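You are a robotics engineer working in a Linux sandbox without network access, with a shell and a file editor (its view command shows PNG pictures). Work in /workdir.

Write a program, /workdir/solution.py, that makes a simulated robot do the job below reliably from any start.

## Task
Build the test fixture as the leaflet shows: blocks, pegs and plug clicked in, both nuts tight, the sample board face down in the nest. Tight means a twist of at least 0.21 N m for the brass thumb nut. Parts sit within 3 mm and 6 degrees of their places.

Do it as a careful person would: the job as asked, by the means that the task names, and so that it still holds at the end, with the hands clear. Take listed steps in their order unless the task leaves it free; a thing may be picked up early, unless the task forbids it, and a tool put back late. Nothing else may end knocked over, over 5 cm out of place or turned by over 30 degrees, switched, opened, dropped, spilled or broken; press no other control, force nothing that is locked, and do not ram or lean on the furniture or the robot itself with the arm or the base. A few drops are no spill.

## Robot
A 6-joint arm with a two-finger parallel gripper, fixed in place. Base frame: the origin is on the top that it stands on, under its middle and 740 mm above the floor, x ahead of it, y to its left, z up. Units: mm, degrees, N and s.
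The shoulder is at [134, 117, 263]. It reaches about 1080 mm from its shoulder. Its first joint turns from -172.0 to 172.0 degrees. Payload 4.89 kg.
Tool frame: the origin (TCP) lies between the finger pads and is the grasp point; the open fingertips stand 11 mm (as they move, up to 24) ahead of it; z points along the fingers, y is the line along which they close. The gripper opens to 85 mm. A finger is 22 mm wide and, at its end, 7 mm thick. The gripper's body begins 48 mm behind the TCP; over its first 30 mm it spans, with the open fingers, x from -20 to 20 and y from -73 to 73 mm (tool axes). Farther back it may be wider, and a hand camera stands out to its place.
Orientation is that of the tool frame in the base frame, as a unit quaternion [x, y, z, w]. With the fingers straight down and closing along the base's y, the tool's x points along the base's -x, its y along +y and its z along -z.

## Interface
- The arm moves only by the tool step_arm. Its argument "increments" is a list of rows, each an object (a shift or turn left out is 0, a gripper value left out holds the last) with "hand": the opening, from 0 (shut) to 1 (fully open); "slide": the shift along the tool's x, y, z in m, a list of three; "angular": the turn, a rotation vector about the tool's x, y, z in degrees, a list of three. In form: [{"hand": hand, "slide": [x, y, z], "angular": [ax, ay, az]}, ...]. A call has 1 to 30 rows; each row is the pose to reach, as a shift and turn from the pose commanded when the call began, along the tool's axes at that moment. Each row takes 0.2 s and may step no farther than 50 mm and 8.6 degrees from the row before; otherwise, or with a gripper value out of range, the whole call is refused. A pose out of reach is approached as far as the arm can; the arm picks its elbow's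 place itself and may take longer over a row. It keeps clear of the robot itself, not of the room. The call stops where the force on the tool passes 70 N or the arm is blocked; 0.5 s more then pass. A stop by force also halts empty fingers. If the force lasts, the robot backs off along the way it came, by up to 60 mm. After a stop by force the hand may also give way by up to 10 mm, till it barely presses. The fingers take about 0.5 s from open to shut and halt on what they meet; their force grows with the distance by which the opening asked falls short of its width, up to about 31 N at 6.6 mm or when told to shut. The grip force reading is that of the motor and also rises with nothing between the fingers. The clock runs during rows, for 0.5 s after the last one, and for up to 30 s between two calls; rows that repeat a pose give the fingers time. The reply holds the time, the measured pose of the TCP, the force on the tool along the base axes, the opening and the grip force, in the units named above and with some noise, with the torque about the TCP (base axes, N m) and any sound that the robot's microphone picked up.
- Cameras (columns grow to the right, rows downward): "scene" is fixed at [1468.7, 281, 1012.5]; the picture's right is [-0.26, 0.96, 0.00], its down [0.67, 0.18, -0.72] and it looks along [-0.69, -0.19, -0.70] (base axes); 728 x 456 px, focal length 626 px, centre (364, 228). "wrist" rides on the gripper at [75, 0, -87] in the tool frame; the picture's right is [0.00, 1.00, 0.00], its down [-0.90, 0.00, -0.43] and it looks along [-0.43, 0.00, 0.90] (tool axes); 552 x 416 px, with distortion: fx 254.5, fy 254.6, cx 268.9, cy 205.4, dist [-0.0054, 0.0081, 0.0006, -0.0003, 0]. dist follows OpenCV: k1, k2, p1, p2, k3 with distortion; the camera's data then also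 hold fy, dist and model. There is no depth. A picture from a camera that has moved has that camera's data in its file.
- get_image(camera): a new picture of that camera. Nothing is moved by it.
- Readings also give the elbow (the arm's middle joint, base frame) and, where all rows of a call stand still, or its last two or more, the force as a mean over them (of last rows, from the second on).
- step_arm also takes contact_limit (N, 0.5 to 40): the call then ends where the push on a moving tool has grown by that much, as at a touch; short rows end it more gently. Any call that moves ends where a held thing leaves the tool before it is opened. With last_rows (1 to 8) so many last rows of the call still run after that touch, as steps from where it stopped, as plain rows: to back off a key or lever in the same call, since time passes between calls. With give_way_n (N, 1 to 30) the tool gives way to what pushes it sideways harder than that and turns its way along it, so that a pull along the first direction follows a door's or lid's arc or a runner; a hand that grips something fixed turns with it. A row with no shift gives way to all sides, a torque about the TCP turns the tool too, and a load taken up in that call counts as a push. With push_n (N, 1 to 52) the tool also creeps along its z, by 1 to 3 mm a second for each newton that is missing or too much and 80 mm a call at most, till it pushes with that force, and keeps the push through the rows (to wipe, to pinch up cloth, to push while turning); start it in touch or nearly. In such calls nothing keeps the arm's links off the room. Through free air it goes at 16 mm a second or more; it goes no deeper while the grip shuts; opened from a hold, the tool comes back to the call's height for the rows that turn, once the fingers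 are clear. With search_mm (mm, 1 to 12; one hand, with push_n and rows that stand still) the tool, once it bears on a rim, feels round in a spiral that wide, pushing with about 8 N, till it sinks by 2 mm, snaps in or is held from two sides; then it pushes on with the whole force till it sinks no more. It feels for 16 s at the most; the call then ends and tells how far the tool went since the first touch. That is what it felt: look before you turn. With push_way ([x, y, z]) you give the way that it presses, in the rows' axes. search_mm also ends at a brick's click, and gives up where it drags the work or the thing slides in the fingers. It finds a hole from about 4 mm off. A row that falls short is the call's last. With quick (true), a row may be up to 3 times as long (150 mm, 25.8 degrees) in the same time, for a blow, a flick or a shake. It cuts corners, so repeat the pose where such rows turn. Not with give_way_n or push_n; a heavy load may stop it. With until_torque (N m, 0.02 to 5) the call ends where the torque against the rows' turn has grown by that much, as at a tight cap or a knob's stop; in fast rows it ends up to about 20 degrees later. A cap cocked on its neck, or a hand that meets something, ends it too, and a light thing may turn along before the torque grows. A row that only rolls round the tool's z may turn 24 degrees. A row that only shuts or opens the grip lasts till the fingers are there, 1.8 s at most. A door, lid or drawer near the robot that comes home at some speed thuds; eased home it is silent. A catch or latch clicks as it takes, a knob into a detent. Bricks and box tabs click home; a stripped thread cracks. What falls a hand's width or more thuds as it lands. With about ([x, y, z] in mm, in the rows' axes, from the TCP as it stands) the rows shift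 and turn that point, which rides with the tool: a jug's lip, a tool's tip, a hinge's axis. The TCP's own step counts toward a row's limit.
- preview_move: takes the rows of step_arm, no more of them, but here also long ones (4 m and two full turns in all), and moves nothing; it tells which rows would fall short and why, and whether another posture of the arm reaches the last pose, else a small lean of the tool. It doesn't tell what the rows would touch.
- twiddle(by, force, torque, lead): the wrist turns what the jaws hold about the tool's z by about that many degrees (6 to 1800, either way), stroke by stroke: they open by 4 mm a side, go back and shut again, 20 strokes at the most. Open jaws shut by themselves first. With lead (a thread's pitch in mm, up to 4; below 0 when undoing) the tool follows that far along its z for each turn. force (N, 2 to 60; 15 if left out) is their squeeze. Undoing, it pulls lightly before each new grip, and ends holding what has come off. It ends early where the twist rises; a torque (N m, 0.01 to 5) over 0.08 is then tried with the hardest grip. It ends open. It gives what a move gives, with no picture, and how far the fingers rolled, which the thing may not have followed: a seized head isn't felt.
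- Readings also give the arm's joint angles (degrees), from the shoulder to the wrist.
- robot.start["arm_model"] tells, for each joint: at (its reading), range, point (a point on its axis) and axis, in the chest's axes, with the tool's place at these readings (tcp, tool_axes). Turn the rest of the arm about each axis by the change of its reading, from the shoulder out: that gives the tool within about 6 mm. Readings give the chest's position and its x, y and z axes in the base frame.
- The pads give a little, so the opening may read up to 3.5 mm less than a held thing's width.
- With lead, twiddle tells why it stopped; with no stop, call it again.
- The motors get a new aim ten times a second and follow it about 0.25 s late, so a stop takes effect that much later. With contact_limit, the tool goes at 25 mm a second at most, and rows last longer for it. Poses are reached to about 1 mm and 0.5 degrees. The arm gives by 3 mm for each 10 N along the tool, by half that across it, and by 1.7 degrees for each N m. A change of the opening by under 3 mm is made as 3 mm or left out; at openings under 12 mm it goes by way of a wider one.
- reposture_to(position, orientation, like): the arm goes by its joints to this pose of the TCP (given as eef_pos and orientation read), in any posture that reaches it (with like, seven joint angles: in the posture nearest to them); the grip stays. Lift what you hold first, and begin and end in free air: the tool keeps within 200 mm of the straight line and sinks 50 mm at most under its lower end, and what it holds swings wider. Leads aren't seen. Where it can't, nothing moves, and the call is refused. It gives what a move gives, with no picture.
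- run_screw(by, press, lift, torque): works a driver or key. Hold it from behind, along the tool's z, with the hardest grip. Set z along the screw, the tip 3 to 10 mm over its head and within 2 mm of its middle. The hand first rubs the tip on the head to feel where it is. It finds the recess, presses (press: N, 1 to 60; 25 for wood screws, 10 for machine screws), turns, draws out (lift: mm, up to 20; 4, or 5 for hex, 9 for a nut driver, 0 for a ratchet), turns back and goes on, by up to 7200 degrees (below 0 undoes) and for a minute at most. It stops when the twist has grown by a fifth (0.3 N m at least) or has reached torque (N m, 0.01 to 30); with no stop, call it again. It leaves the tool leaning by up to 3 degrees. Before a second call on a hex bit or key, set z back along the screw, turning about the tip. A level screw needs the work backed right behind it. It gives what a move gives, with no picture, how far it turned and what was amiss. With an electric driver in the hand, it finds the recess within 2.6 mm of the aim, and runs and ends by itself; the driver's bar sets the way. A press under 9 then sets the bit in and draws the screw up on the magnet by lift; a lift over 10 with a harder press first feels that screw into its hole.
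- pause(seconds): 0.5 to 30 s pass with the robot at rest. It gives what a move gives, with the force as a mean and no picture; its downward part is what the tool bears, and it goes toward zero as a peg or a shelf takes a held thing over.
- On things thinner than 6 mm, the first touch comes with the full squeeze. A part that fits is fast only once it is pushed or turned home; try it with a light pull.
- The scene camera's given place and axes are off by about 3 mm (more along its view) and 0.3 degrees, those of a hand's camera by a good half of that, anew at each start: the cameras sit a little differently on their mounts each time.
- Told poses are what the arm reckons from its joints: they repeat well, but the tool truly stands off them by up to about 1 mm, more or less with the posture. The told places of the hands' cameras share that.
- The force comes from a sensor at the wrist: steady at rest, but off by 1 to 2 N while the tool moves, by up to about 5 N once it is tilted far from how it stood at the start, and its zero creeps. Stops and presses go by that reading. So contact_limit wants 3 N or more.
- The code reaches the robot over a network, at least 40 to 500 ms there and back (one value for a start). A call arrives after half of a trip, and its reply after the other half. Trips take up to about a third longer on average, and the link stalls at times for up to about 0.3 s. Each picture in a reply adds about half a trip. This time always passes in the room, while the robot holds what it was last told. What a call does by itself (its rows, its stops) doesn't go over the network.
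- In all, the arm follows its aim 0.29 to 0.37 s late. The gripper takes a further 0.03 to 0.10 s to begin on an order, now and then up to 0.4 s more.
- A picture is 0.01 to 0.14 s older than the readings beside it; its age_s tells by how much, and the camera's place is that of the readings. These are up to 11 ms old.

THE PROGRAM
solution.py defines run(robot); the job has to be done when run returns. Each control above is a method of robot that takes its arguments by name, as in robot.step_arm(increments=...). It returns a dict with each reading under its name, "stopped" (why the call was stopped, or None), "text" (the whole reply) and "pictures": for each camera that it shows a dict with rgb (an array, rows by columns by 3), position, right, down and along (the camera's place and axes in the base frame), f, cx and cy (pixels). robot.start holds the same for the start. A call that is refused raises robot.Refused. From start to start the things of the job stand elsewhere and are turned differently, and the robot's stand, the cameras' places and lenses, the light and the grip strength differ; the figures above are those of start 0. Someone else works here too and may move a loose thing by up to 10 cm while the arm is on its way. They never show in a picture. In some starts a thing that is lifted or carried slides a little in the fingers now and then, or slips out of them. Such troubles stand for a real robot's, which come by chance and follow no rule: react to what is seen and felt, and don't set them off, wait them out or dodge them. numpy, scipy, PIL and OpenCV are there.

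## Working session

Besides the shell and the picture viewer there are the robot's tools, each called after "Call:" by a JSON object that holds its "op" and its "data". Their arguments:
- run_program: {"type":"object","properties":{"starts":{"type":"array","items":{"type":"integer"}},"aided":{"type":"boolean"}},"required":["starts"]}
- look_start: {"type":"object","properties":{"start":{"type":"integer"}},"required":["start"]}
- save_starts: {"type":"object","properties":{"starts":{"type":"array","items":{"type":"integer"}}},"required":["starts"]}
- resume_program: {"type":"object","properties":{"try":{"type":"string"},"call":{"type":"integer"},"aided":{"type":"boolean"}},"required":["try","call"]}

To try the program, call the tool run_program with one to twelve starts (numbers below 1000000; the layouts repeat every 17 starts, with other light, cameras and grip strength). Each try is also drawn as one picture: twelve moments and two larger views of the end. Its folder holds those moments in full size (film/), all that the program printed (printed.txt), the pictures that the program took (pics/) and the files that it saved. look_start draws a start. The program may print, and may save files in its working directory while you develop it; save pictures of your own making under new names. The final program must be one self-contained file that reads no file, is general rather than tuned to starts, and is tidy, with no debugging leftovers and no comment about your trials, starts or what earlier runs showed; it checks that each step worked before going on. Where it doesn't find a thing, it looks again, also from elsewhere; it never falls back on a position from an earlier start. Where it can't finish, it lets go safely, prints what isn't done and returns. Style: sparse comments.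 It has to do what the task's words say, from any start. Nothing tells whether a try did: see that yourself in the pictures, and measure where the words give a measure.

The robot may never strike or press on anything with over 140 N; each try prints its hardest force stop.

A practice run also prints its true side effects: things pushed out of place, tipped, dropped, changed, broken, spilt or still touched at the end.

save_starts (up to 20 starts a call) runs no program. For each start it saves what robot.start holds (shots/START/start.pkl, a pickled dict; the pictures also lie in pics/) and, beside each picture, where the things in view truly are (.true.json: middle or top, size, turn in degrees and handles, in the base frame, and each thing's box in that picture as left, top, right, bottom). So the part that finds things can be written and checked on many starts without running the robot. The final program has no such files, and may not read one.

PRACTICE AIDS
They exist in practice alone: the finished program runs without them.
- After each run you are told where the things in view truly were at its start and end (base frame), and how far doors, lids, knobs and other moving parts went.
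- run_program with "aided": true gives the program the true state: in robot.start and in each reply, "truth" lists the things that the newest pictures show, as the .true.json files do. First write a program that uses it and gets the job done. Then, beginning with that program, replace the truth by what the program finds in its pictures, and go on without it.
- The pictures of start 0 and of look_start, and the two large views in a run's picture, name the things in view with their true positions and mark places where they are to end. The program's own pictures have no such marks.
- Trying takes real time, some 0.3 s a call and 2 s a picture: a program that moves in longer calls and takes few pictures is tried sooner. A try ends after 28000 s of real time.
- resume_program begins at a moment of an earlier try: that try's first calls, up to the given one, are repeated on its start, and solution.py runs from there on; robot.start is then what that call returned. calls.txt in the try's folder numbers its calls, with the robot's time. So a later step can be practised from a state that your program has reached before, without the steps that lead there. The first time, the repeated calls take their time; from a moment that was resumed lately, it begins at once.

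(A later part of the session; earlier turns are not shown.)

```bash
cd /workdir; cat src/c_eye.py src/f_hand.py
```

```text
# ---------------------------------------------------------------- seeing

# hue from, hue to, saturation from, saturation to, least brightness (the table has 1)
COLOURS = {
    'base': (84, 128, 0.1, 1, 0.3), 'pink': (305, 358, 0.08, 0.6, 0.4), 'face': (42, 84, 0.06, 0.6, 0.55),
    'red': (352, 380, 0.33, 1, 0.3), 'yellow': (36, 64, 0.33, 1, 0.5), 'blue': (200, 245, 0.2, 1, 0.2),
    'orange': (16, 38, 0.25, 1, 0.5), 'plug': (250, 295, 0.15, 1, 0.2), 'spring': (116, 175, 0.1, 1, 0.15),
    'nut': (30, 66, 0.1, 1, 0.15),
}


def tint_of(images):
    """The colour in which a camera shows the grey table."""
    pixels = np.vstack([image.reshape(-1, 3)[::7] for image in images]).astype(np.float32)
    pixels = pixels[(pixels.min(axis=1) > 75) & (pixels.max(axis=1) < 245)]
    chroma = pixels / pixels.mean(axis=1, keepdims=True)
    cast = np.median(chroma, axis=0)
    for _ in range(3):
        grey = norm(chroma - cast, axis=1) < 0.08
        cast = np.median(chroma[grey], axis=0)
    return cast * np.median(pixels[grey])


class View:
    """One picture with its camera."""

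    def __init__(self, picture, tool=None, opening=0.0):
        self.rgb, self.tool = picture['rgb'], tool
        u, _, vt = np.linalg.svd(np.array([picture['right'], picture['down'], picture['along']]).T)
        self.told = shift(*picture['position'])
        self.told[:3, :3] = u @ vt
        self.focal = np.array([picture['f'], picture.get('fy', picture['f'])])
        self.centre = np.array([picture['cx'], picture['cy']])
        self.dist = picture.get('dist', [0] * 5)
        self.smooth = cv2.GaussianBlur(self.rgb.astype(np.float32), (0, 0), 0.6)
        self.correct(np.zeros(6))
        self.balance(tint_of([self.rgb]) if tool is None else np.full(3, 160.0))
        self.free, self.tops = np.zeros((2, *self.rgb.shape[:2]), np.uint8)
        self.free[4:-4, 4:-4], self.plate = 1, None
        if tool is not None:
            for box in finger_boxes(opening) + [((-20, -40, -75), (20, 40, -48))]:
                corners = np.array(list(product(*zip(*box))))
                self.paint(self.free, apply(tool, np.maximum(corners, (-99, -99, -80))), 0, 2)

    def correct(self, six):
        self.pose = self.told @ nudge(six)

    def balance(self, tint):
        self.hsv = cv2.cvtColor((self.smooth / tint).astype(np.float32), cv2.COLOR_RGB2HSV)
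        self.tint, self.fields = tint, {}

    def paint(self, mask, points, value, margin):
        points = points[apply(inv(self.pose), points)[:, 2] > 5]
        if len(points):
            hull = cv2.convexHull(np.round(self.project(points)).astype(np.int32))
            cv2.fillConvexPoly(mask, hull, value)
            cv2.polylines(mask, [hull], True, value, 2 * margin + 1)

    def project(self, points):
        local = (np.asarray(points, float) - self.pose[:3, 3]) @ self.pose[:3, :3]
        x, y = np.moveaxis(local[..., :2] / np.maximum(local[..., 2:], 1.0), -1, 0)
        k1, k2, p1, p2, k3 = self.dist
        r2 = np.minimum(x * x + y * y, 4)
        gain = 1 + r2 * (k1 + r2 * (k2 + r2 * k3))
        return np.stack([x * gain + 2 * p1 * x * y + p2 * (r2 + 2 * x * x),
                         y * gain + p1 * (r2 + 2 * y * y) + 2 * p2 * x * y], axis=-1) * self.focal + self.centre

    @staticmethod
    def pick(image, pixels, mode=cv2.INTER_LINEAR):
        pixels = np.clip(np.atleast_3d(pixels.T).T if pixels.ndim == 2 else pixels, -9, 9999).astype(np.float32)
        return cv2.remap(image, pixels, None, mode)

    def shows(self, pixels):
        u, v = np.moveaxis(np.clip(np.round(pixels), 0, np.array(self.free.shape[::-1]) - 1).astype(int), -1, 0)
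        return self.free[v, u] > 0

    def field(self, colour):
        if colour not in self.fields:
            hue, saturation, value = np.moveaxis(self.hsv, -1, 0)
            if colour == 'dark':
                mask = np.clip((0.88 - value) / 0.16, 0, 1) * ((saturation < 0.25) | (value < 0.4))
            elif colour == 'black':
                mask = np.clip((0.62 - value) / 0.15, 0, 1) * ((saturation < 0.2) | (value < 0.3))
            elif colour == 'back':
                mask = self.field('dark') * self.unlike_plate()
            elif colour in ('white', 'grey'):
                pale = (saturation < 0.1) & (value > 0.55)
                table = (pale * self.free * (1 - self.tops)).astype(np.float32)
                brighter = value * cv2.blur(table, (91, 91)) / (cv2.blur(value * table, (91, 91)) + 0.01)
                if colour == 'white':
                    mask = pale * np.where(self.tops, value > 0.75, np.clip((brighter - 1.05) / 0.1, 0, 1))
                else:
                    mask = pale * np.where(self.tops, 1, 0.5 + np.clip(np.abs(brighter - 1) / 0.2, 0, 0.5))
            else:
                h0, h1, s0, s1, v0 = COLOURS[colour]
                mask = ((hue - h0) % 360 <= h1 - h0) & (saturation >= s0) & (saturation <= s1) & (value >= v0)
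            self.fields[colour] = mask.astype(np.float32)
        return self.fields[colour]

    def unlike_plate(self):
        """The board's back is as dark as the plate, but less blue."""
        if self.plate is None:
            return 1
        pixels = self.project(apply(self.plate, oblong(170, 116, PLATE_THICK, 0)[:, :3]))
        if self.shows(pixels).sum() < 25:
            return 1
        dark = cv2.GaussianBlur(self.smooth / self.tint * self.field('dark')[..., None], (0, 0), 1.5).astype(np.float32)
        blue = dark[..., 2] / (dark[..., :2].mean(axis=2) + 0.001)
        return np.clip((np.median(self.pick(blue, pixels[self.shows(pixels)][None])) - 0.017 - blue) / 0.02, 0, 1)

    def votes(self, colour):
        """1 where the colour is, -1 where it is not, 0 where the view is hidden."""
        if (colour,) not in self.fields:
            self.fields[colour, ] = cv2.GaussianBlur((2 * self.field(colour) - 1) * self.free, (0, 0), 1.0)
        return self.fields[colour, ]

    def grain(self):
        """Where edges run and which way, as the cosine and sine of twice their angle."""
        if 'grain' not in self.fields:
            smooth = cv2.GaussianBlur(self.smooth, (0, 0), 0.6)
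            gx, gy = (cv2.Sobel(smooth, cv2.CV_32F, k, 1 - k, scale=1 / 8) for k in (1, 0))
            xx, yy, xy = (gx * gx).sum(axis=2), (gy * gy).sum(axis=2), (gx * gy).sum(axis=2)
            gain = self.free / (cv2.dilate(xx + yy, np.ones((5, 5))) + 12)
            self.fields['grain'] = cv2.GaussianBlur(np.dstack([(yy - xx) * gain, -2 * xy * gain]), (0, 0), 0.7)
        return self.fields['grain']

    def expect(self, things):
        """Notes where the tops of trays, base and plate show, and hides the other known things."""
        prisms = [(pose, name in SUPPORTS and k == 0, solid) for name, pose in things.items() if name not in FIXED
                  for k, solid in enumerate(SHAPES[kind_of(name)])]
        labels = np.zeros_like(self.free)
        for pose, top, (x, y, z0, z1, lx, ly, round_) in sorted(prisms, key=lambda row: row[0][2, 3] + row[2][3]):
            rim = (ring(lx, 0, 0, x, y) if round_ else oblong(lx, ly, 0, 0, x, y))[:, :3]
            points = apply(pose, np.vstack([rim + (0, 0, z) for z in (z0, z1)[top:]]))
            self.paint(labels, points, *((1, 0) if top else (2, 2)))
        self.free[labels == 2] = 0
        self.tops, self.plate, self.fields = cv2.erode(np.minimum(labels, 1), np.ones((5, 5))), things.get('plate'), {}

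    def share(self, colour, points):
        """The share of those points in sight that have the colour, and the share that are in sight."""
        pixels = self.project(points)
        seen = self.shows(pixels)
        if not seen.any():
            return 0.0, 0.0
        return self.pick(self.field(colour), pixels[seen][None]).mean(), seen.mean()

    def edges(self, model, reach):
        """For outline points (place, tangent, wall): the nearest edges, their normals and which are usable."""
        place, tangent, wall = model[:, :3], model[:, 3:6], model[:, 6:9]
        pixels = self.project(place)
        along = self.project(place + 0.5 * tangent) - pixels
        along /= norm(along, axis=1, keepdims=True) + 1e-9
        across = along[:, ::-1] * (-1, 1)
        offsets = np.arange(-reach - 1, reach + 1.01, 0.25)
        line = pixels[:, None] + offsets[:, None] * across[:, None]
        profile = sum(self.pick(self.smooth, line + k * along[:, None], cv2.INTER_CUBIC) for k in (-1, 0, 1)) / 3
        slope, offsets = norm(profile[:, 6:] - profile[:, :-6], axis=2), offsets[3:-3]
        inner = slope[:, 1:-1]
        peaks = inner * (inner >= slope[:, :-2]) * (inner > slope[:, 2:])
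        k = 1 + np.argmax(peaks * np.exp(-0.5 * (offsets[1:-1] / reach) ** 2), axis=1)
        rows = np.arange(len(k))
        a, b, c = slope[rows, k - 1], slope[rows, k], slope[rows, k + 1]
        found = offsets[k] + 0.25 * np.clip(0.5 * (a - c) / np.minimum(a - 2 * b + c, -1e-6), -1, 1)
        facing = (np.cross(wall, tangent) * (self.pose[:3, 3] - place)).sum(axis=1) > 0
        width = np.abs(((self.project(place + wall) - pixels) * across).sum(axis=1))
        usable = self.shows(pixels) & ~(facing & (width > 0.6) & (width < 3.5))
        return pixels + found[:, None] * across, across, usable, usable & (peaks.max(axis=1) > 8)


def outline(corners, z, wall, spacing=4.0):
    """Points on a level polygon, anticlockwise round solids and clockwise round holes."""
    rows = []
    for a, b in zip(np.array(corners, float), np.roll(corners, -1, axis=0)):
        length = norm(b - a)
        for t in np.linspace(1.5, length - 1.5, max(3, int(length / spacing))) / length:
            rows.append([*(a + t * (b - a)), z, *((b - a) / length), 0, 0, 0, -wall])
    return np.array(rows)


def oblong(lx, ly, z, wall, x=0.0, y=0.0, hole=False, spacing=4.0):
    corners = np.array([(-1, -1), (1, -1), (1, 1), (-1, 1)]) * (lx / 2, ly / 2) + (x, y)
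    return outline(corners[::-1] if hole else corners, z, wall, spacing)


def ring(diameter, z, wall, x=0.0, y=0.0, hole=False, count=20):
    angle = np.arange(count) * 2 * np.pi / count
    c, s, way, one = np.cos(angle), np.sin(angle), -1 if hole else 1, np.ones(count)
    return np.c_[x + c * diameter / 2, y + s * diameter / 2, z * one, -s * way, c * way, 0 * one,
                 0 * one, 0 * one, -wall * one]


def posed(pose, model):
    return np.c_[apply(pose, model[:, :3]), model[:, 3:6] @ pose[:3, :3].T, model[:, 6:9] @ pose[:3, :3].T]


def fit(views, build, x, reaches=(6, 3, 2, 2), stiffness=0.03):
    """Fits the parameters of build(x), an outline, to the views; also gives the share of it that matches."""
    for reach in reaches:
        model = build(x)
        found = [view.edges(model, reach) for view in views]

        def misses(x):
            place = build(x)[:, :3]
            return np.concatenate([((view.project(place[good]) - pixels[good]) * across[good]).sum(axis=1)
                                   for view, (pixels, across, _, good) in zip(views, found)])

        x = least_squares(lambda x: np.r_[misses(x), stiffness * x], x, loss='cauchy', f_scale=0.2 * reach,
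                          max_nfev=25).x
    usable = sum(entry[2].sum() for entry in found)
    return x, (np.abs(misses(x)) < 0.7).sum() / max(usable, 12)


def fit_flat(views, model, pose, **options):
    """Refines a pose by sliding and turning it on a level."""
    def moved(x):
        return flat(*(pose[:2, 3] + x[:2]), x[2]) @ shift(*-pose[:2, 3]) @ pose

    x, quality = fit(views, lambda x: posed(moved(x), model), np.zeros(3), **options)
    return moved(x), quality


def top_view(views, colour, frame, size, z, cell):
    """A map of the colour on a level: 1 where it is, -1 where it is not, 0 where no view shows the place."""
    x, y = np.meshgrid(*(np.arange(-(half // cell), half // cell + 1) * cell for half in np.array(size) / 2))
    points = apply(frame, np.stack([x, y, 0 * x], axis=-1))
    points[..., 2] = z
    result, steepest = np.zeros(x.shape, np.float32), np.zeros(x.shape)
    for view in views:
        pixels, ray = view.project(points), view.pose[:3, 3] - points
        steep = ray[..., 2] / norm(ray, axis=-1) ** 2 * view.shows(pixels)
        result = np.where(steep > steepest, 2 * view.pick(view.field(colour), pixels) - 1, result)
        steepest = np.maximum(steepest, steep)
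    return result


def match(views, pattern, frame, size, yaws, cell=2.0, allowed=None):
    """The best place of a pattern in an area round the frame, and its score from -1 to 1.

    A pattern lists (colour, height, weight, lx, ly, x, y): oblongs that should or should not have a colour.
    """
    half = int(max(np.hypot(abs(x) + lx / 2, abs(y) + ly / 2) for *_, lx, ly, x, y in pattern) / cell) + 2
    gx, gy = np.meshgrid(*[np.arange(-half, half + 1) * cell] * 2)
    stamps = {}
    for colour, z, weight, lx, ly, x, y in pattern:
        stamp = stamps.setdefault((colour, z), np.zeros(gx.shape, np.float32))
        stamp[(np.abs(gx - x) <= lx / 2) & (np.abs(gy - y) <= ly / 2)] = weight
    total = sum(np.abs(stamp).sum() for stamp in stamps.values())
    padded = np.array(size) + 2 * half * cell
    maps = {key: top_view(views, key[0], frame, padded, key[1], cell) for key in stamps}
    best, place = -2.0, None
    for yaw in yaws:
        spin = cv2.getRotationMatrix2D((half, half), -float(yaw), 1)
        score = sum(cv2.matchTemplate(maps[key], cv2.warpAffine(stamp, spin, stamp.shape), cv2.TM_CCORR)
                    for key, stamp in stamps.items()) / total
        x, y = np.meshgrid(*((np.arange(n) - n // 2) * cell for n in score.shape[::-1]))
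        if allowed is not None:
            score[~allowed(apply(frame, np.stack([x, y, 0 * x], axis=-1)))] = -1
        k = np.unravel_index(np.argmax(score), score.shape)
        if score[k] > best:
            best, place = score[k], frame @ flat(x[k], y[k], yaw)
    return flat(*place[:2, 3], yaw_of(place)), best


# ---------------------------------------------------------------- taking and putting down

# width across the jaws, and height of the fingertips over the part's seat
HOLDS = {'red': (44, 2), 'yellow': (44, 2), 'blue': (44, 2), 'coupler': (32, 2), 'plug': (34, 10),
         'peg': (14, 2), 'spring': (16, 9), 'nut': (27.5, 4), 'plate': (14, 16)}
WAYS_ROUND = {'peg': range(0, 360, 90), 'spring': range(0, 360, 30), 'nut': range(0, 360, 30)}


class Grip:
    """A tool pose in a part's frame, with the middle of the fingertips `depth` beyond the point `tips`."""

    def __init__(self, width, tips, yaw=0.0, tilt=0.0, depth=0.0, cost=0.0, aside=0.0):
        self.width, self.cost = width, cost
        self.tool = shift(*tips) @ turn('z', yaw) @ DOWN @ turn('y', tilt) @ shift(aside, 0, depth - tip_ahead(width))

    def suits(self, pose):
        """Whether the hand comes from above and stays over the table for a part in this pose."""
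        tool, hand = pose @ self.tool, hand_balls(round(self.width))
        return (tool[2, 2] < -0.45 and abs(tool[2, 1]) < 0.6
                and (hand[:, :3] @ tool[2, :3] + tool[2, 3] - hand[:, 3]).min() > 0.7)


def upright_grips(kind):
    """The ways to take an upright part from above."""
    width, height = HOLDS[kind]
    if kind == 'plate':
        return [Grip(width, (-50, 0, height), yaw, tilt, cost=abs(tilt))
                for yaw in (90, -90) for tilt in (0, 10, -10, 20, -20)]
    offsets = (0,) if kind in ('spring', 'nut') else (0, 1.5, -1.5, 3, -3, 4.5, -4.5)
    tilts = (0,) if kind == 'nut' else (0, 8, -8, 16, -16, 25, -25)
    return [Grip(width, apply(turn('z', yaw), (offset, 0, height + 11 * abs(np.sin(np.radians(tilt))))), yaw, tilt,
                 cost=abs(tilt) + abs(offset))
            for yaw, offset, tilt in product(WAYS_ROUND.get(kind, (0, 180)), offsets, tilts)]


def board_grips():
    """Across the board's wide part, or from its label end to its notch where it stands out over the rest."""
    across = [Grip(56, (x, 0, 0), yaw, tilt, depth, abs(wrap(tilt, 180)) / 5 + abs(x + 27) / 4 + 2 * (6 - depth))
              for x, yaw, tilt, depth in product((-27, -15, -3), (0, 180), range(-180, 180, 10), (6, 4, 2.5, 1))]
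    along = [Grip(51.5, (-16.3, -21, -1), 90 * side, -tilt * side, cost=5 + tilt / 5)
             for side in (1, -1) for tilt in (15, 22, 30, 38)]
    points = part_points('board')
    return [grip for grip in across + along if apply(inv(grip.tool), points)[:, 2].min() > -42]


@lru_cache(maxsize=None)
def all_grips(kind):
    """The ways to take a part by its body from any side."""
    if kind in ('plate', 'board'):
        return board_grips() if kind == 'board' else upright_grips(kind)
    _, _, z0, z1, lx, ly, round_ = SHAPES[kind][0]
    ways = product(range(0, 360, 30 if round_ else 90), range(0, 360, 10), (5, 3, 1, -1), (0, 3, -3, 6, -6, 8, -8))
    return [Grip(lx if yaw % 180 else ly, (0, 0, (z0 + z1) / 2), yaw, tilt, depth, abs(aside) / 3 - depth, aside)
            for yaw, tilt, depth, aside in ways]


def way_in(tool, length=70):
    return [tool @ shift(z=-back) for back in (0, length / 4, length / 2, length)]


class Hand(Bench):
    """Takes parts, carries them and puts them down."""

    def __init__(self, robot):
        super().__init__(robot)
        self.held = self.grip = self.in_hand = self.taken_from = None

    def plan(self, name, grips, goals):
        """The cheapest grip that is clear at the part and at one of the goals, that goal, and the wrist's posture."""
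        place = self.at[name]
        options = [(grip.cost + 30 * tucked + self.arm.effort(place @ grip.tool, tucked=tucked) / 100, grip, tucked)
                   for grip, tucked in product(grips, (False, True))]
        best, choice = -0.5, None
        for _, grip, tucked in cheapest(options):
            at_part = self.clear(name, place, grip, 10, tucked, best)
            if at_part <= best + 0.1:
                continue
            efforts = np.array([self.arm.effort(place @ grip.tool, goal @ grip.tool, tucked=tucked) for goal in goals])
            for k in np.argsort(efforts)[:min(16, np.isfinite(efforts).sum())]:
                gap = min(at_part, self.clear(name, goals[k], grip, 6, tucked, best))
                if gap > best + 0.1:
                    best, choice = gap, (grip, goals[k], tucked)
                if gap > 0.8:
                    return choice
        if choice is None:
            raise Cramped(f'no room to take the {name}')
        return choice

    def clear(self, name, place, grip, slack, tucked, least=-0.5):
        """The hand's least gap on its way to a part and up with it; stops early below `least`."""
        tool = place @ grip.tool
        gap = self.room.clearance([tool], grip.width + slack, None, (name,), tucked)
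        if gap <= least:
            return gap
        return min(gap, self.room.clearance(way_in(tool)[1:], grip.width + slack, None, (name,), tucked),
                   self.room.clearance([tool, raised(tool, 70)], grip.width - 2, None, (name,), tucked))

    def fetch(self, name, grips, goals):
        """Looks at a part from close by, takes it and lifts it; returns the goal that suits the grip."""
        for _ in range(5):
            grip, goal, tucked = self.plan(name, grips, goals)
            before = self.at[name]
            self.arm.travel(way_in(before @ grip.tool)[-1], grip.width + 12, tucked)
            if not self.confirm(name, self.snap()):
                raise Lost(f'the {name} is not where it was')
            if apart(before, self.at[name]) < 8 and self.clear(name, self.at[name], grip, 10, tucked) > -0.5:
                break
        else:
            raise Lost(f'the {name} does not stay in one place')
        self.take(name, grip)
        start = self.arm.aim
        self.arm.follow([raised(start, dz) for dz in (3, 6, 10, 14, 20, 30, 45, 60, 70)])
        return goal

    def take(self, name, grip):
        tool = self.at[name] @ grip.tool
        self.arm.line(tool @ shift(z=-32), opening=grip.width + 10)
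        self.arm.settle(tool, contact_limit=8)
        if not self.arm.grasp(grip.width):
            self.arm.set_opening(max(self.arm.opening, grip.width) + 10)
            raise Lost(f'the {name} was not gripped')
        off = between(tool, self.arm.pose)
        self.held, self.grip, self.taken_from = name, grip, self.at.pop(name)
        self.in_hand = inv(grip.tool @ shift(off[0], 0, off[2]) @ turn('y', off[4]))
        self.arm.load = balls(apply(self.in_hand, part_points(kind_of(name))), 0)
        self.in_tray.pop(name, None)

    def let_go(self, place=None, slack=10, back=70):
        if self.held:
            self.at[self.held] = self.arm.pose @ self.in_hand if place is None else place
        self.held = self.arm.load = None
        self.arm.set_opening(self.arm.opening + slack)
        self.back_off(back)

    def back_off(self, length):
        start = self.arm.aim
        self.arm.follow([start @ shift(z=-length * share) for share in (0.05, 0.12, 0.25, 0.45, 0.7, 1)])

    def carry(self, goal, above):
        """Brings the held part over its goal; returns the tool's pose for the part at the goal."""
        tool = goal @ inv(self.in_hand)
        self.arm.travel(raised(tool, above), tucked=self.arm.tucked)
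        return tool

    def set_down(self, goal):
        tool = self.carry(goal, 30)
        if not self.arm.line(raised(tool, 10), step=5, contact_limit=6):
            self.arm.line(raised(tool, -8), step=2, contact_limit=4)
        self.let_go(goal)

    def free_places(self, name, stance):
        """Poses for a part in this stance on bare table; one on its side has its top to the table's edge."""
        kind, base = kind_of(name), self.at['base']
        radius = norm(apply(stance, part_points(kind))[:, :2], axis=1).max()
        grid = np.array(list(product(range(-330, 331, 30), range(-140, 86, 25), [10.0])))
        room = distances(apply(base, grid), *self.room.solids(('table', name))).min(axis=0) - radius
        merit = np.where(room > 12, np.minimum(room, 55) - norm(grid[:, :2] - (0, -125), axis=1) / 12, -np.inf)
        top, places = stance[:2, 2], []
        yaws = range(0, 360, 30) if norm(top) < 0.5 else np.arange(-130, -49, 20) - np.degrees(np.arctan2(*top[::-1]))
        while len(places) < 4 * len(yaws) and merit.max() > -np.inf:
            spot = grid[np.argmax(merit)]
            places += [base @ flat(*spot[:2], yaw) @ stance for yaw in yaws]
            merit[norm(grid - spot, axis=1) < 70] = -np.inf
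        return places

    def put_aside(self):
        """Sets the held part down on a free spot, or else where it came from."""
        name, grip, tucked = self.held, self.grip, self.arm.tucked
        stance = min(stances(kind_of(name)), key=lambda stance: slant(stance, self.taken_from))
        places = [(self.arm.effort(at @ grip.tool, tucked=tucked), at) for at in self.free_places(name, stance)]
        free = (at for _, at in cheapest(places) if self.clear(name, at, grip, 10, tucked) > 0)
        self.set_down(next(free, self.taken_from))
        self.forget(name)

    def regrasp(self, name, wanted):
        """Moves a part to a free spot, in the first of the wanted stances that one grip can give it."""
        grips = [grip for grip in all_grips(kind_of(name)) if grip.suits(self.at[name])]
        for stance in wanted:
            with suppress(Cramped):
                suited = [grip for grip in grips if grip.suits(stance)]
                self.set_down(self.fetch(name, suited, self.free_places(name, stance)))
                return self.forget(name)
        raise Cramped(f'no room to take the {name}')
```

```bash
cd /workdir; cat src/a_geometry.py; cat pl.py; cat src/z_dev.py
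```

```text
"""Builds the test fixture: blocks, springs, nest plate, nuts, pegs, plug and sample board."""
from contextlib import suppress
from functools import lru_cache
from itertools import islice, product

import cv2
import numpy as np
from numpy.linalg import inv, norm
from scipy.optimize import least_squares
from scipy.spatial.transform import Rotation


class Trouble(Exception):
    """A step did not work out."""


class Lost(Trouble):
    """A part has left the fingers, or is not where it was."""


class Cramped(Trouble):
    """A part cannot be taken as it lies."""


class Stuck(Trouble):
    """Trying again would not help."""


# ---------------------------------------------------------------- poses (4 x 4, mm, degrees)

def shift(x=0.0, y=0.0, z=0.0):
    pose = np.eye(4)
    pose[:3, 3] = x, y, z
    return pose


def turn(axis, degrees):
    i, j = {'x': (1, 2), 'y': (2, 0), 'z': (0, 1)}[axis]
    c, s = np.cos(np.radians(degrees)), np.sin(np.radians(degrees))
    pose = np.eye(4)
    pose[i, i], pose[i, j], pose[j, i], pose[j, j] = c, -s, s, c
    return pose


def nudge(six):
    pose = shift(*six[:3])
    pose[:3, :3] = Rotation.from_rotvec(six[3:6], degrees=True).as_matrix()
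    return pose


def between(a, b):
    step = inv(a) @ b
    return np.r_[step[:3, 3], Rotation.from_matrix(step[:3, :3]).as_rotvec(degrees=True)]


def flat(x, y, yaw, z=0.0):
    return shift(x, y, z) @ turn('z', yaw)


def raised(pose, dz):
    return shift(z=dz) @ pose


def rotation(pose):
    return shift(*-pose[:3, 3]) @ pose


def apply(pose, points):
    return np.asarray(points, float) @ pose[:3, :3].T + pose[:3, 3]


def yaw_of(pose):
    return np.degrees(np.arctan2(pose[1, 0], pose[0, 0]))


def wrap(degrees, period=360):
    return (degrees + period / 2) % period - period / 2


def slant(a, b):
    """The angle between the ways that are up for a thing in two poses."""
    return np.degrees(np.arccos(np.clip(a[2, :3] @ b[2, :3], -1, 1)))


def apart(a, b):
    return norm(a[:2, 3] - b[:2, 3])


def straight(a, b, step, twist):
    move = between(a, b)
    n = int(np.ceil(max(norm(move[:3]) / step, norm(move[3:]) / twist, 1e-6)))
    return [a @ nudge(move * k / n) for k in range(1, n + 1)]


def cheapest(options):
    """The options (cost, ...) that can be had at all, in the order of their cost."""
    return sorted((option for option in options if option[0] < np.inf), key=lambda option: option[0])


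DOWN = turn('y', 180)


# ---------------------------------------------------------------- the arm and its hand

SHOULDER = np.array([60.0, 0.0, 263.0])
UPPER, FORE, SIDE, WRIST, TOOL = 425.0, 392.0, 134.0, 100.0, 242.0
JOINT_RANGE = np.array([[-165, -85, 6, -61, -160, -172], [165, 105, 157, 262, 160, 172]])
LENS = shift(75, 0, -87) @ turn('y', -25.5)


def forward(q):
    """The tool's pose and the arm's corner points for the six joint angles."""
    waist = shift(*SHOULDER) @ turn('z', q[0])
    upper = waist @ turn('y', q[1])
    fore = upper @ shift(z=UPPER) @ turn('y', q[2])
    wrist = fore @ shift(0, SIDE, FORE) @ turn('y', -q[3])
    tool = wrist @ shift(x=WRIST) @ turn('x', 90 - q[4]) @ DOWN @ turn('z', q[5]) @ shift(z=TOOL)
    corners = [apply(upper, [0, SIDE, 0]), apply(fore, [0, SIDE, 0]), fore[:3, 3],
               apply(fore, [0, 0, FORE]), wrist[:3, 3], apply(wrist, [WRIST, 0, 0])]
    return tool, np.array(corners)


def inverse(pose, tucked=False):
    """The joint angles for a tool pose, elbow up; None where there are none.

    A tucked wrist points back at the robot, which lets the hand come nearer to the stand.
    """
    centre = apply(pose, [0, 0, -TOOL]) - SHOULDER
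    radius = norm(centre[:2])
    if radius < SIDE + 5:
        return None
    waist = np.degrees(np.arctan2(centre[1], centre[0]) - np.arcsin(SIDE / radius))
    local = turn('z', -waist) @ pose
    z, side = local[:3, 2], -1 if tucked else 1
    swing = side * np.degrees(np.arccos(np.clip(z[1], -1, 1)))
    pitch = np.degrees(np.arctan2(-side * z[0], -side * z[2]))
    roll = yaw_of(inv(turn('y', pitch) @ turn('x', 90 - swing) @ DOWN) @ local)
    x, _, h = apply(turn('z', -waist), centre) - WRIST * turn('y', pitch)[:3, 0]
    cosine = (x * x + h * h - UPPER ** 2 - FORE ** 2) / (2 * UPPER * FORE)
    if abs(cosine) > 1:
        return None
    elbow = np.arccos(cosine)
    lift = np.degrees(np.arctan2(x, h) - np.arctan2(FORE * np.sin(elbow), UPPER + FORE * cosine))
    elbow = np.degrees(elbow)
    return np.array([waist, lift, elbow, (lift + elbow - pitch + 76) % 360 - 76, swing, roll])


def in_range(q):
    return q is not None and (JOINT_RANGE[0] <= q).all() and (q <= JOINT_RANGE[1]).all() and abs(q[4]) > 20


def tip_ahead(opening):
    """How far the fingertips stand ahead of the TCP."""
    return np.sqrt(57.15 ** 2 - (opening / 2 - 5.5) ** 2) - 32.8


def finger_boxes(opening):
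    """Each as two opposite corners in the tool frame; the two fingertips come first."""
    y, z = opening / 2, tip_ahead(opening)
    one = [((-11, y, z - 20), (11, y + 7.5, z)), ((-11, y, z - 38), (11, y + 15, z - 20)),
           ((-15, y + 4, z - 62), (15, y + 32, z - 38)), ((-20, 8, -92), (20, max(y + 32, 64), z - 62))]
    return [np.array(box) * (1, side, 1) for box in one for side in (1, -1)]


def skin(box, spacing):
    low, high = np.min(box, axis=0), np.max(box, axis=0)
    axes = [np.linspace(a, b, int(np.ceil((b - a) / spacing)) + 1) for a, b in zip(low, high)]
    points = np.array(list(product(*axes)))
    return points[((points == low) | (points == high)).any(axis=1)]


def balls(points, radius):
    return np.c_[points, np.full(len(points), radius)]


@lru_cache(maxsize=None)
def hand_balls(opening):
    """The hand as balls (x, y, z, radius) whose radii include a safety margin."""
    fingers = finger_boxes(opening)
    boxes = [(box, 5, 0.0) for box in fingers[:2]] + [(box, 7, 1.0) for box in fingers[2:4]]
    boxes += [(box, 9, 2.5) for box in fingers[4:]]
    boxes += [(((-20, -30, -80), (20, 30, -48)), 10, 2.5), (((-50, -22, -122), (-30, 22, -78)), 10, 3.0),
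              (((58, -22, -110), (90, 22, -74)), 10, 4.0)]
    axis = [(0, 0, z) for z in range(-260, -95, 15)]
    return np.vstack([balls(skin(box, gap), radius) for box, gap, radius in boxes] + [balls(axis, 46)])


def arm_balls(q):
    """The links; the last 18 balls are the wrist."""
    corners = forward(q)[1]
    radii = (62, 70, 58, 56, 54)
    return np.vstack([balls(np.linspace(*corners[k:k + 2], 9), radius) for k, radius in enumerate(radii)])


def housing_balls(waist):
    """The shoulder's housing, which stands out to the arm's left."""
    angle = np.radians(np.arange(0, 360, 30))
    cap = np.c_[42 * np.cos(angle), np.full(12, 185), 42 * np.sin(angle)]
    frame = shift(*SHOULDER) @ turn('z', waist)
    return np.vstack([balls(apply(frame, cap), 28), balls(apply(frame, [(0, y, 0) for y in range(0, 135, 22)]), 66)])


# ---------------------------------------------------------------- the kit

def prism(lx, ly, z0, z1, x=0.0, y=0.0, round_=False):
    return x, y, z0, z1, lx, ly, round_


def disc(diameter, z0, z1, x=0.0, y=0.0):
    return prism(diameter, diameter, z0, z1, x, y, True)


BASE_TOP, TRAY_TOP, PLATE_THICK, SPRING_HIGH, TONGUE = 34.0, 14.0, 10.0, 22.0, 8.0
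NEST_X = -17.5
THREADED = ((-97.5, -50.0), (62.5, 50.0))
PLAIN = ((-97.5, 50.0), (62.5, -50.0))
SLOTS = {'red': (-46.5, 0, 8.5, 36.5), 'yellow': (-29.5, 0, 8.5, 36.5), 'blue': (-12.5, 0, 8.5, 36.5),
         'coupler': (10.5, -8, 12.6, 24.6), 'plug': (106.5, 0, 8.5, 24.5)}
SOCKETS = ((-30, 36), (-30, -36), (30, 19), (30, -36))
BLOCK = [prism(12, 44, 0, 14), prism(8, 36, -8, 0), prism(3, 38, 14, 26)]
SHAPES = {
    'stand': [prism(298, 376, 0, 113, 5, -35), disc(176, 0, 345, 60, 0)],
    'column': [disc(60, 0, 1500, -90, -160)],
    'table': [prism(4000, 4000, -200, 0)],
    'base': [prism(250, 155, 0, BASE_TOP), prism(28, 26, 0, 8, -138), prism(28, 26, 0, 8, 138)]
            + [disc(8, BASE_TOP, 82, *at) for at in THREADED] + [disc(8, BASE_TOP, 75, *at) for at in PLAIN],
    'plate': [prism(190, 130, 0, 10), prism(14, 30, 10, 32, -50, 0), prism(14, 30, 10, 32, 50, -7),
              prism(8, 56, 10, 15, -40, 0)],
    'leaflet': [prism(426, 306, -8, 2, 0, 150)],
    'block tray': [prism(200, 70, 0, TRAY_TOP)],
    'spring tray': [prism(220, 100, 0, 13)],
    'rest': [prism(110, 42, 0, TRAY_TOP)],
    'red': BLOCK, 'yellow': BLOCK, 'blue': BLOCK,
    'coupler': [prism(20, 32, 0, 14), prism(12, 24, -8, 0), disc(16, 14, 17)],
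    'plug': [prism(16, 34, 0, 31), prism(8, 24, -8, 0), prism(12, 30, 31, 34)],
    'peg': [prism(14, 14, 0, 13), prism(8, 8, -8, 0), prism(11, 11, 13, 16)],
    'spring': [disc(15, 0, SPRING_HIGH)],
    'nut': [disc(27.5, 5, 15), disc(15, 0, 5)],
    'board': [prism(51.3, 56, -2, 2, -16.35, 0), prism(32.7, 39, -2, 2, 25.65, 8.5),
              prism(25, 36, 2, 7, 26.5, 8.5), prism(12, 16, 2, 8.5, 3.7, -20.3)],
}
POCKETS = {
    'block tray': {name: (38 * k - 76, 0, 14) for k, name in enumerate(('blue', 'coupler', 'red', 'plug', 'yellow'))},
    'spring tray': {**{f'spring {k + 1}': (40 * k - 85, 25, 8) for k in range(4)},
                    **{f'peg {k + 1}': (40 * k - 85, -25, 14) for k in range(4)},
                    'nut 1': (82.5, -25, 13), 'nut 2': (82.5, 25, 13)},
}
FIXED = ('stand', 'column', 'table')
SUPPORTS = ('base', 'plate', 'block tray', 'spring tray', 'rest')
EASEL = shift(z=7) @ turn('x', 60)
FACE_DOWN = shift(z=6.4) @ turn('y', -5.2) @ turn('x', 181.6)


def kind_of(name):
    return name.rstrip(' 0123456789')


def part_points(kind, spacing=8):
    return np.vstack([skin(((x - lx / 2, y - ly / 2, z0), (x + lx / 2, y + ly / 2, z1)), spacing)
                      for x, y, z0, z1, lx, ly, _ in SHAPES[kind]])


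def middle_of(kind):
    points = part_points(kind)
    return (points.min(axis=0) + points.max(axis=0)) / 2


def solids_of(things):
    """The prisms of things given as {name: pose}: their inverse poses, half sizes and corner radii."""
    rows = [(inv(pose @ shift(x, y, (z0 + z1) / 2)), (lx / 2, ly / 2, (z1 - z0) / 2), lx / 2 * round_)
            for name, pose in things.items() for x, y, z0, z1, lx, ly, round_ in SHAPES[kind_of(name)]]
    return [np.array(column) for column in zip(*rows)]


def distances(points, frames, half, corner):
    """The signed distance of each point from each solid."""
    out = np.abs(points @ frames[:, :3, :3].transpose(0, 2, 1) + frames[:, None, :3, 3]) - half[:, None]
    side, top = out[..., :2] + corner[:, None, None], out[..., 2]
    side = norm(np.maximum(side, 0), axis=2) + np.minimum(side.max(axis=2), 0) - corner[:, None]
    return np.hypot(np.maximum(side, 0), np.maximum(top, 0)) + np.minimum(np.maximum(side, top), 0)


def least_gap(solids, spheres):
    """The least distance between the spheres and the solids, up to 40 mm."""
    middle = spheres[:, :3].mean(axis=0)
    reach = (norm(spheres[:, :3] - middle, axis=1) + spheres[:, 3]).max()
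    near = distances(middle[None], *solids)[:, 0] < reach + 40
    if not near.any():
        return 40.0
    return min(40.0, (distances(spheres[:, :3], *(column[near] for column in solids)) - spheres[:, 3]).min())


class Room:
    """Where the things are, and how near the arm comes to them."""

    def __init__(self):
        self.at = {name: np.eye(4) for name in FIXED}

    def solids(self, without=()):
        return solids_of({name: pose for name, pose in self.at.items() if name not in without})

    def floors(self, point):
        """The heights of the level tops at or next to a point."""
        return [0.0] + [self.at[name][2, 3] + SHAPES[name][0][3] for name in SUPPORTS
                        if name in self.at and not self.off([name], 12)(point)]

    def off(self, names, margin=0):
        """A test for points that do not lie over the named things."""
        def test(points):
            free = True
            for name in names:
                if name in self.at:
                    x, y, _, _, lx, ly, _ = SHAPES[kind_of(name)][0]
                    local = apply(inv(self.at[name]), points)
                    free &= (np.abs(local[..., :2] - (x, y)) > (lx / 2 + margin, ly / 2 + margin)).any(axis=-1)
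            return free & np.ones(points.shape[:-1], bool)
        return test

    def clearance(self, poses, opening, load=None, without=(), tucked=False):
        """The least gap of hand, load and arm over the tool poses; very negative if one is out of reach."""
        joints = [inverse(pose, tucked) for pose in poses]
        if not all(in_range(q) for q in joints):
            return -1000.0
        for_hand, for_arm = self.solids(without), self.solids((*without, 'stand'))
        hand = hand_balls(round(opening))
        if load is not None:
            hand = np.vstack([hand, load])
        least = 40.0
        for pose, q in zip(poses, joints):
            placed = np.c_[apply(pose, hand[:, :3]), hand[:, 3]]
            arm = arm_balls(q)
            body = np.vstack([housing_balls(q[0]), arm[:-18]])
            own = norm(placed[::4, None, :3] - body[:, :3], axis=2) - placed[::4, 3:] - body[:, 3]
            least = min(least, least_gap(for_hand, placed), least_gap(for_arm, arm[1:]),
                        own.min() + (-9 if tucked else 14))
            if least < -10:
                break
        return least


def shoulder_gap(leaflet, waists=range(-170, 171, 5)):
    """How near the shoulder's housing comes to the leaflet at these angles of the first joint."""
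    return least_gap(solids_of({'leaflet': leaflet}), np.vstack([housing_balls(waist) for waist in waists]))
from devlib import *
import json
R=pickle.load(open('runs/038_start212/036_fetch_.pkl','rb'))
def lv(n):
    p=json.load(open(f'runs/037_start212/pics/{n}_wrist.json')); p['rgb']=cv2.imread(f'runs/037_start212/pics/{n}_wrist.png')[...,::-1].copy()
    t=View(p).told; v=View(p,t@inv(LENS),0.0); v.correct(R['lens']); v.balance(R['tint']); return v
names=sorted(os.path.basename(f)[:3] for f in glob.glob('runs/037_start212/pics/*wrist.png'))
names=[n for n in names if int(n)>184]
at={k:v for k,v in R['at'].items() if k!='plate'}
at['board']=flat(464,-459,-31)@FACE_DOWN
if __name__=='__main__':
    ims=[cv2.resize(lv(n).rgb,None,fx=.6,fy=.6) for n in names[:12]]
    save('v/a.png',ims,4); print(names)


# ======================= development hooks
import pickle, sys, inspect, traceback, time as _time
np.set_printoptions(suppress=True, precision=2, linewidth=200)
_TRUE = {'red': 'red probe block', 'yellow': 'yellow probe block', 'blue': 'blue probe block', 'coupler': 'coil coupler', 'plate': 'nest plate',
         'board': 'sample board', 'spring': 'green spring', 'peg': 'white guide peg', 'nut': 'brass thumb nut', 'plug': 'plug', 'leaflet': 'leaflet'}
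_log = open('log.txt', 'w')
def log(*a):
    print(*a, file=_log); _log.flush()
def _where():
    return '<'.join(f.function for f in inspect.stack()[2:9] if f.function not in ('run', '_run', 'wrapped', 'build', 'call', 'follow', 'line', 'attempt', '_new_fetch', '_new_carry', '_new_plan', '_move_fetch', '_new_tighten', '<module>', '<listcomp>', '_run_code', '_run_module_as_main', 'run_path', '_run_module_code'))
class _Spy:
    truth = []
    def __init__(self, robot):
        self.robot, self.start, self.Refused, self.n, self.job = robot, robot.start, robot.Refused, 0, None
        self.k = 0
    def step_arm(self, **k):
        r = self.robot.step_arm(**k); self.k += 1
        extra = '; '.join(l for l in r['text'].split('\n') if not l.startswith(('chest', 'elbow', 'joint', 'eef', 'orient', 'wrist_f', 'torque', 'opening', 'grip_f', 'time', 'mean f')))
        log('%d t%.0f' % (self.k, r['time']), _where()[:48], len(k['increments']), {a: b for a, b in k.items() if a != 'increments'} or '', r['eef_pos'], 'F', r['wrist_force'], 'tq', r['torque'], 'o', r['opening'], 'g', r['grip_force'], extra)
        return r
    def reposture_to(self, **k):
        r = self.robot.reposture_to(**k); self.k += 1; log(self.k, 'reposture', r['joint angles'], r['opening'], r['stopped']); return r
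    def pause(self, **k):
        self.k += 1
        return self.robot.pause(**k)
    def get_image(self, camera):
        r = self.robot.get_image(camera=camera); self.n += 1; self.k += 1
        j = self.job; w = _where()
        name = '%03d_%s_%s' % (self.n, w.split('<')[1 if '<' in w else 0], (j.held or '').replace(' ', ''))
        d = dict(r); d.update(tool=j.arm.pose, opening=j.arm.opening, at=dict(j.at), held=j.held, in_hand=getattr(j, 'in_hand', None), lens=j.lens_error, tint=j.tint, in_tray=dict(j.in_tray))
        pickle.dump(d, open(name + '.pkl', 'wb')); cv2.imwrite(name + '.png', r['pictures'][camera]['rgb'][..., ::-1])
        s = ''; _Spy.truth = r.get('truth', []) + _Spy.truth[:40] * (w.count('look_round') > 0)
        if j.held and 'truth' in r and camera == 'wrist':
            kind = kind_of(j.held); P = j.arm.pose @ j.in_hand
            pts = part_points(kind); mid = apply(P, (pts.min(0) + pts.max(0)) / 2)
            T = [t for t in r['truth'] if _TRUE[kind] in t['name']]
            if T:
                t = min(T, key=lambda t: norm(t['centre'] - mid))
                s = 'HELD %s off(tool) %s tilt %s/%.0f yaw %s/%.0f' % (j.held, j.arm.pose[:3, :3].T @ (t['centre'] - mid), t['tilt'], np.degrees(np.arccos(np.clip(P[2, 2], -1, 1))), t['yaw'], yaw_of(P))
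        log('%d PIC' % self.k, name, s)
        return r
_run = run
_init = Bench.__init__
def _new_init(self, robot):
    robot.job = self; self.held = None; _init(self, robot)
Bench.__init__ = _new_init
_fit = fit
def fit(*a, **k):
    x, q = _fit(*a, **k); log('      fit', _where()[:50], x, '%.2f' % q); return x, q
_match = match
def match(*a, **k):
    p, q = _match(*a, **k); log('      match', _where()[:50], p[:2, 3], '%.0f %.2f' % (yaw_of(p), q)); return p, q
_climb = climb
def climb(views, kind, poses, *a):
    r = _climb(views, kind, poses, *a)
    if len(views) == 1: log('      climb', _where()[:40], kind, 'q%.2f' % r[2][0], between(poses[0], r[0][0]).round(1))
    return r
_near = pose_near
def pose_near(views, kind, point, *a):
    t0 = _time.time(); P, q = _near(views, kind, point, *a); m = apply(P, middle_of(kind))
    T = [t for t in _Spy.truth if _TRUE[kind] in t['name']]; t = min(T, key=lambda t: norm(t['centre'] - m)) if T else None
    log('POSE', kind, len(views), 'q%.2f' % q, m.round(), 'tilt %.0f' % slant(P, np.eye(4)), t and 'err %s true tilt %s' % ((m - t['centre']).round(1), t['tilt']), '%.0fs' % (_time.time() - t0))
    return P, q
_plan = Hand.plan
def _new_plan(self, name, grips, goals):
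    t0 = _time.time(); g, goal, tk = _plan(self, name, grips, goals); dn = lambda p: np.degrees(np.arccos(np.clip(-(p @ g.tool)[2, 2], -1, 1)))
    log('      plan', name, len(grips), 'w%.0f cost %.1f lean %.0f->%.0f' % (g.width, g.cost, dn(self.at[name]), dn(goal)), 'goal tilt %.0f' % slant(goal, np.eye(4)), 'tucked' * tk, '%.1fs' % (_time.time() - t0))
    return g, goal, tk
Hand.plan = _new_plan
DROP = 0.0
_fetch = Hand.fetch
def _new_fetch(self, name, grips, goals):
    goal = _fetch(self, name, grips, goals)
    if not hasattr(self, 'rng'): self.rng = np.random.default_rng(int(abs(self.robot.start['pictures']['scene']['position'][0] * 1000))); self.dropped = set()
    if name not in self.dropped and self.rng.random() < (DROP.get(kind_of(name), 0) if isinstance(DROP, dict) else DROP):
        self.dropped.add(name); log('FORCED DROP', name)
        self.arm.line(raised(self.arm.aim, -self.rng.uniform(15, 35)) @ nudge([*self.rng.uniform(-3, 3, 2), 0, *self.rng.uniform(-7, 7, 3)]), rest=1)
        self.arm.set_opening(self.arm.opening + 5); raise Lost('forced')
    return goal
Hand.fetch = _new_fetch
MOVE = 0.0
_fetch2 = Hand.fetch
def _move_fetch(self, name, grips, goals):
    if not hasattr(self, 'rng2'): self.rng2 = np.random.default_rng(int(abs(self.robot.start['pictures']['scene']['position'][1] * 1000))); self.moved = set()
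    thing = self.in_tray.get(name, name)
    if name not in self.moved and self.rng2.random() < MOVE * (3 if thing in ('plate', 'board') else 1) and thing in OUTLINES and self.at[thing][2, 3] < 25:
        self.moved.add(name); a, d = self.rng2.uniform(0, 360), self.rng2.uniform(15, 100); P = self.at[thing]
        new = shift(*P[:3, 3]) @ turn('z', a) @ shift(d) @ turn('z', self.rng2.uniform(-20, 20) - a) @ rotation(P)
        if least_gap(self.room.solids(('table', 'rest', thing, *self.in_tray)), balls(apply(new, part_points(thing)), 0)) > 3:
            log('FORCED MOVE', thing, name, '%.0f' % d); self.move_to(thing, new)
    return _fetch2(self, name, grips, goals)
Hand.fetch = _move_fetch
_tighten = Job.tighten
def _new_tighten(self, *a):
    _tighten(self, *a); log('FORCED nothing: turned %.0f twist %.2f' % (self.turned, self.arm.torque[2]))
Job.tighten = _new_tighten
_carry = Hand.carry
def _new_carry(self, *a):
    r = _carry(self, *a)
    if 'truth' in self.robot.start: self.snap()
    return r
Hand.carry = _new_carry
_tinit = Trouble.__init__
def _new_tinit(self, *a):
    log('TROUBLE', type(self).__name__, a, _where()); _tinit(self, *a)
Trouble.__init__ = _new_tinit
def run(robot):
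    try:
        _run(_Spy(robot))
    except Exception:
        print(traceback.format_exc().split('\n')[-2]); log(traceback.format_exc())
```

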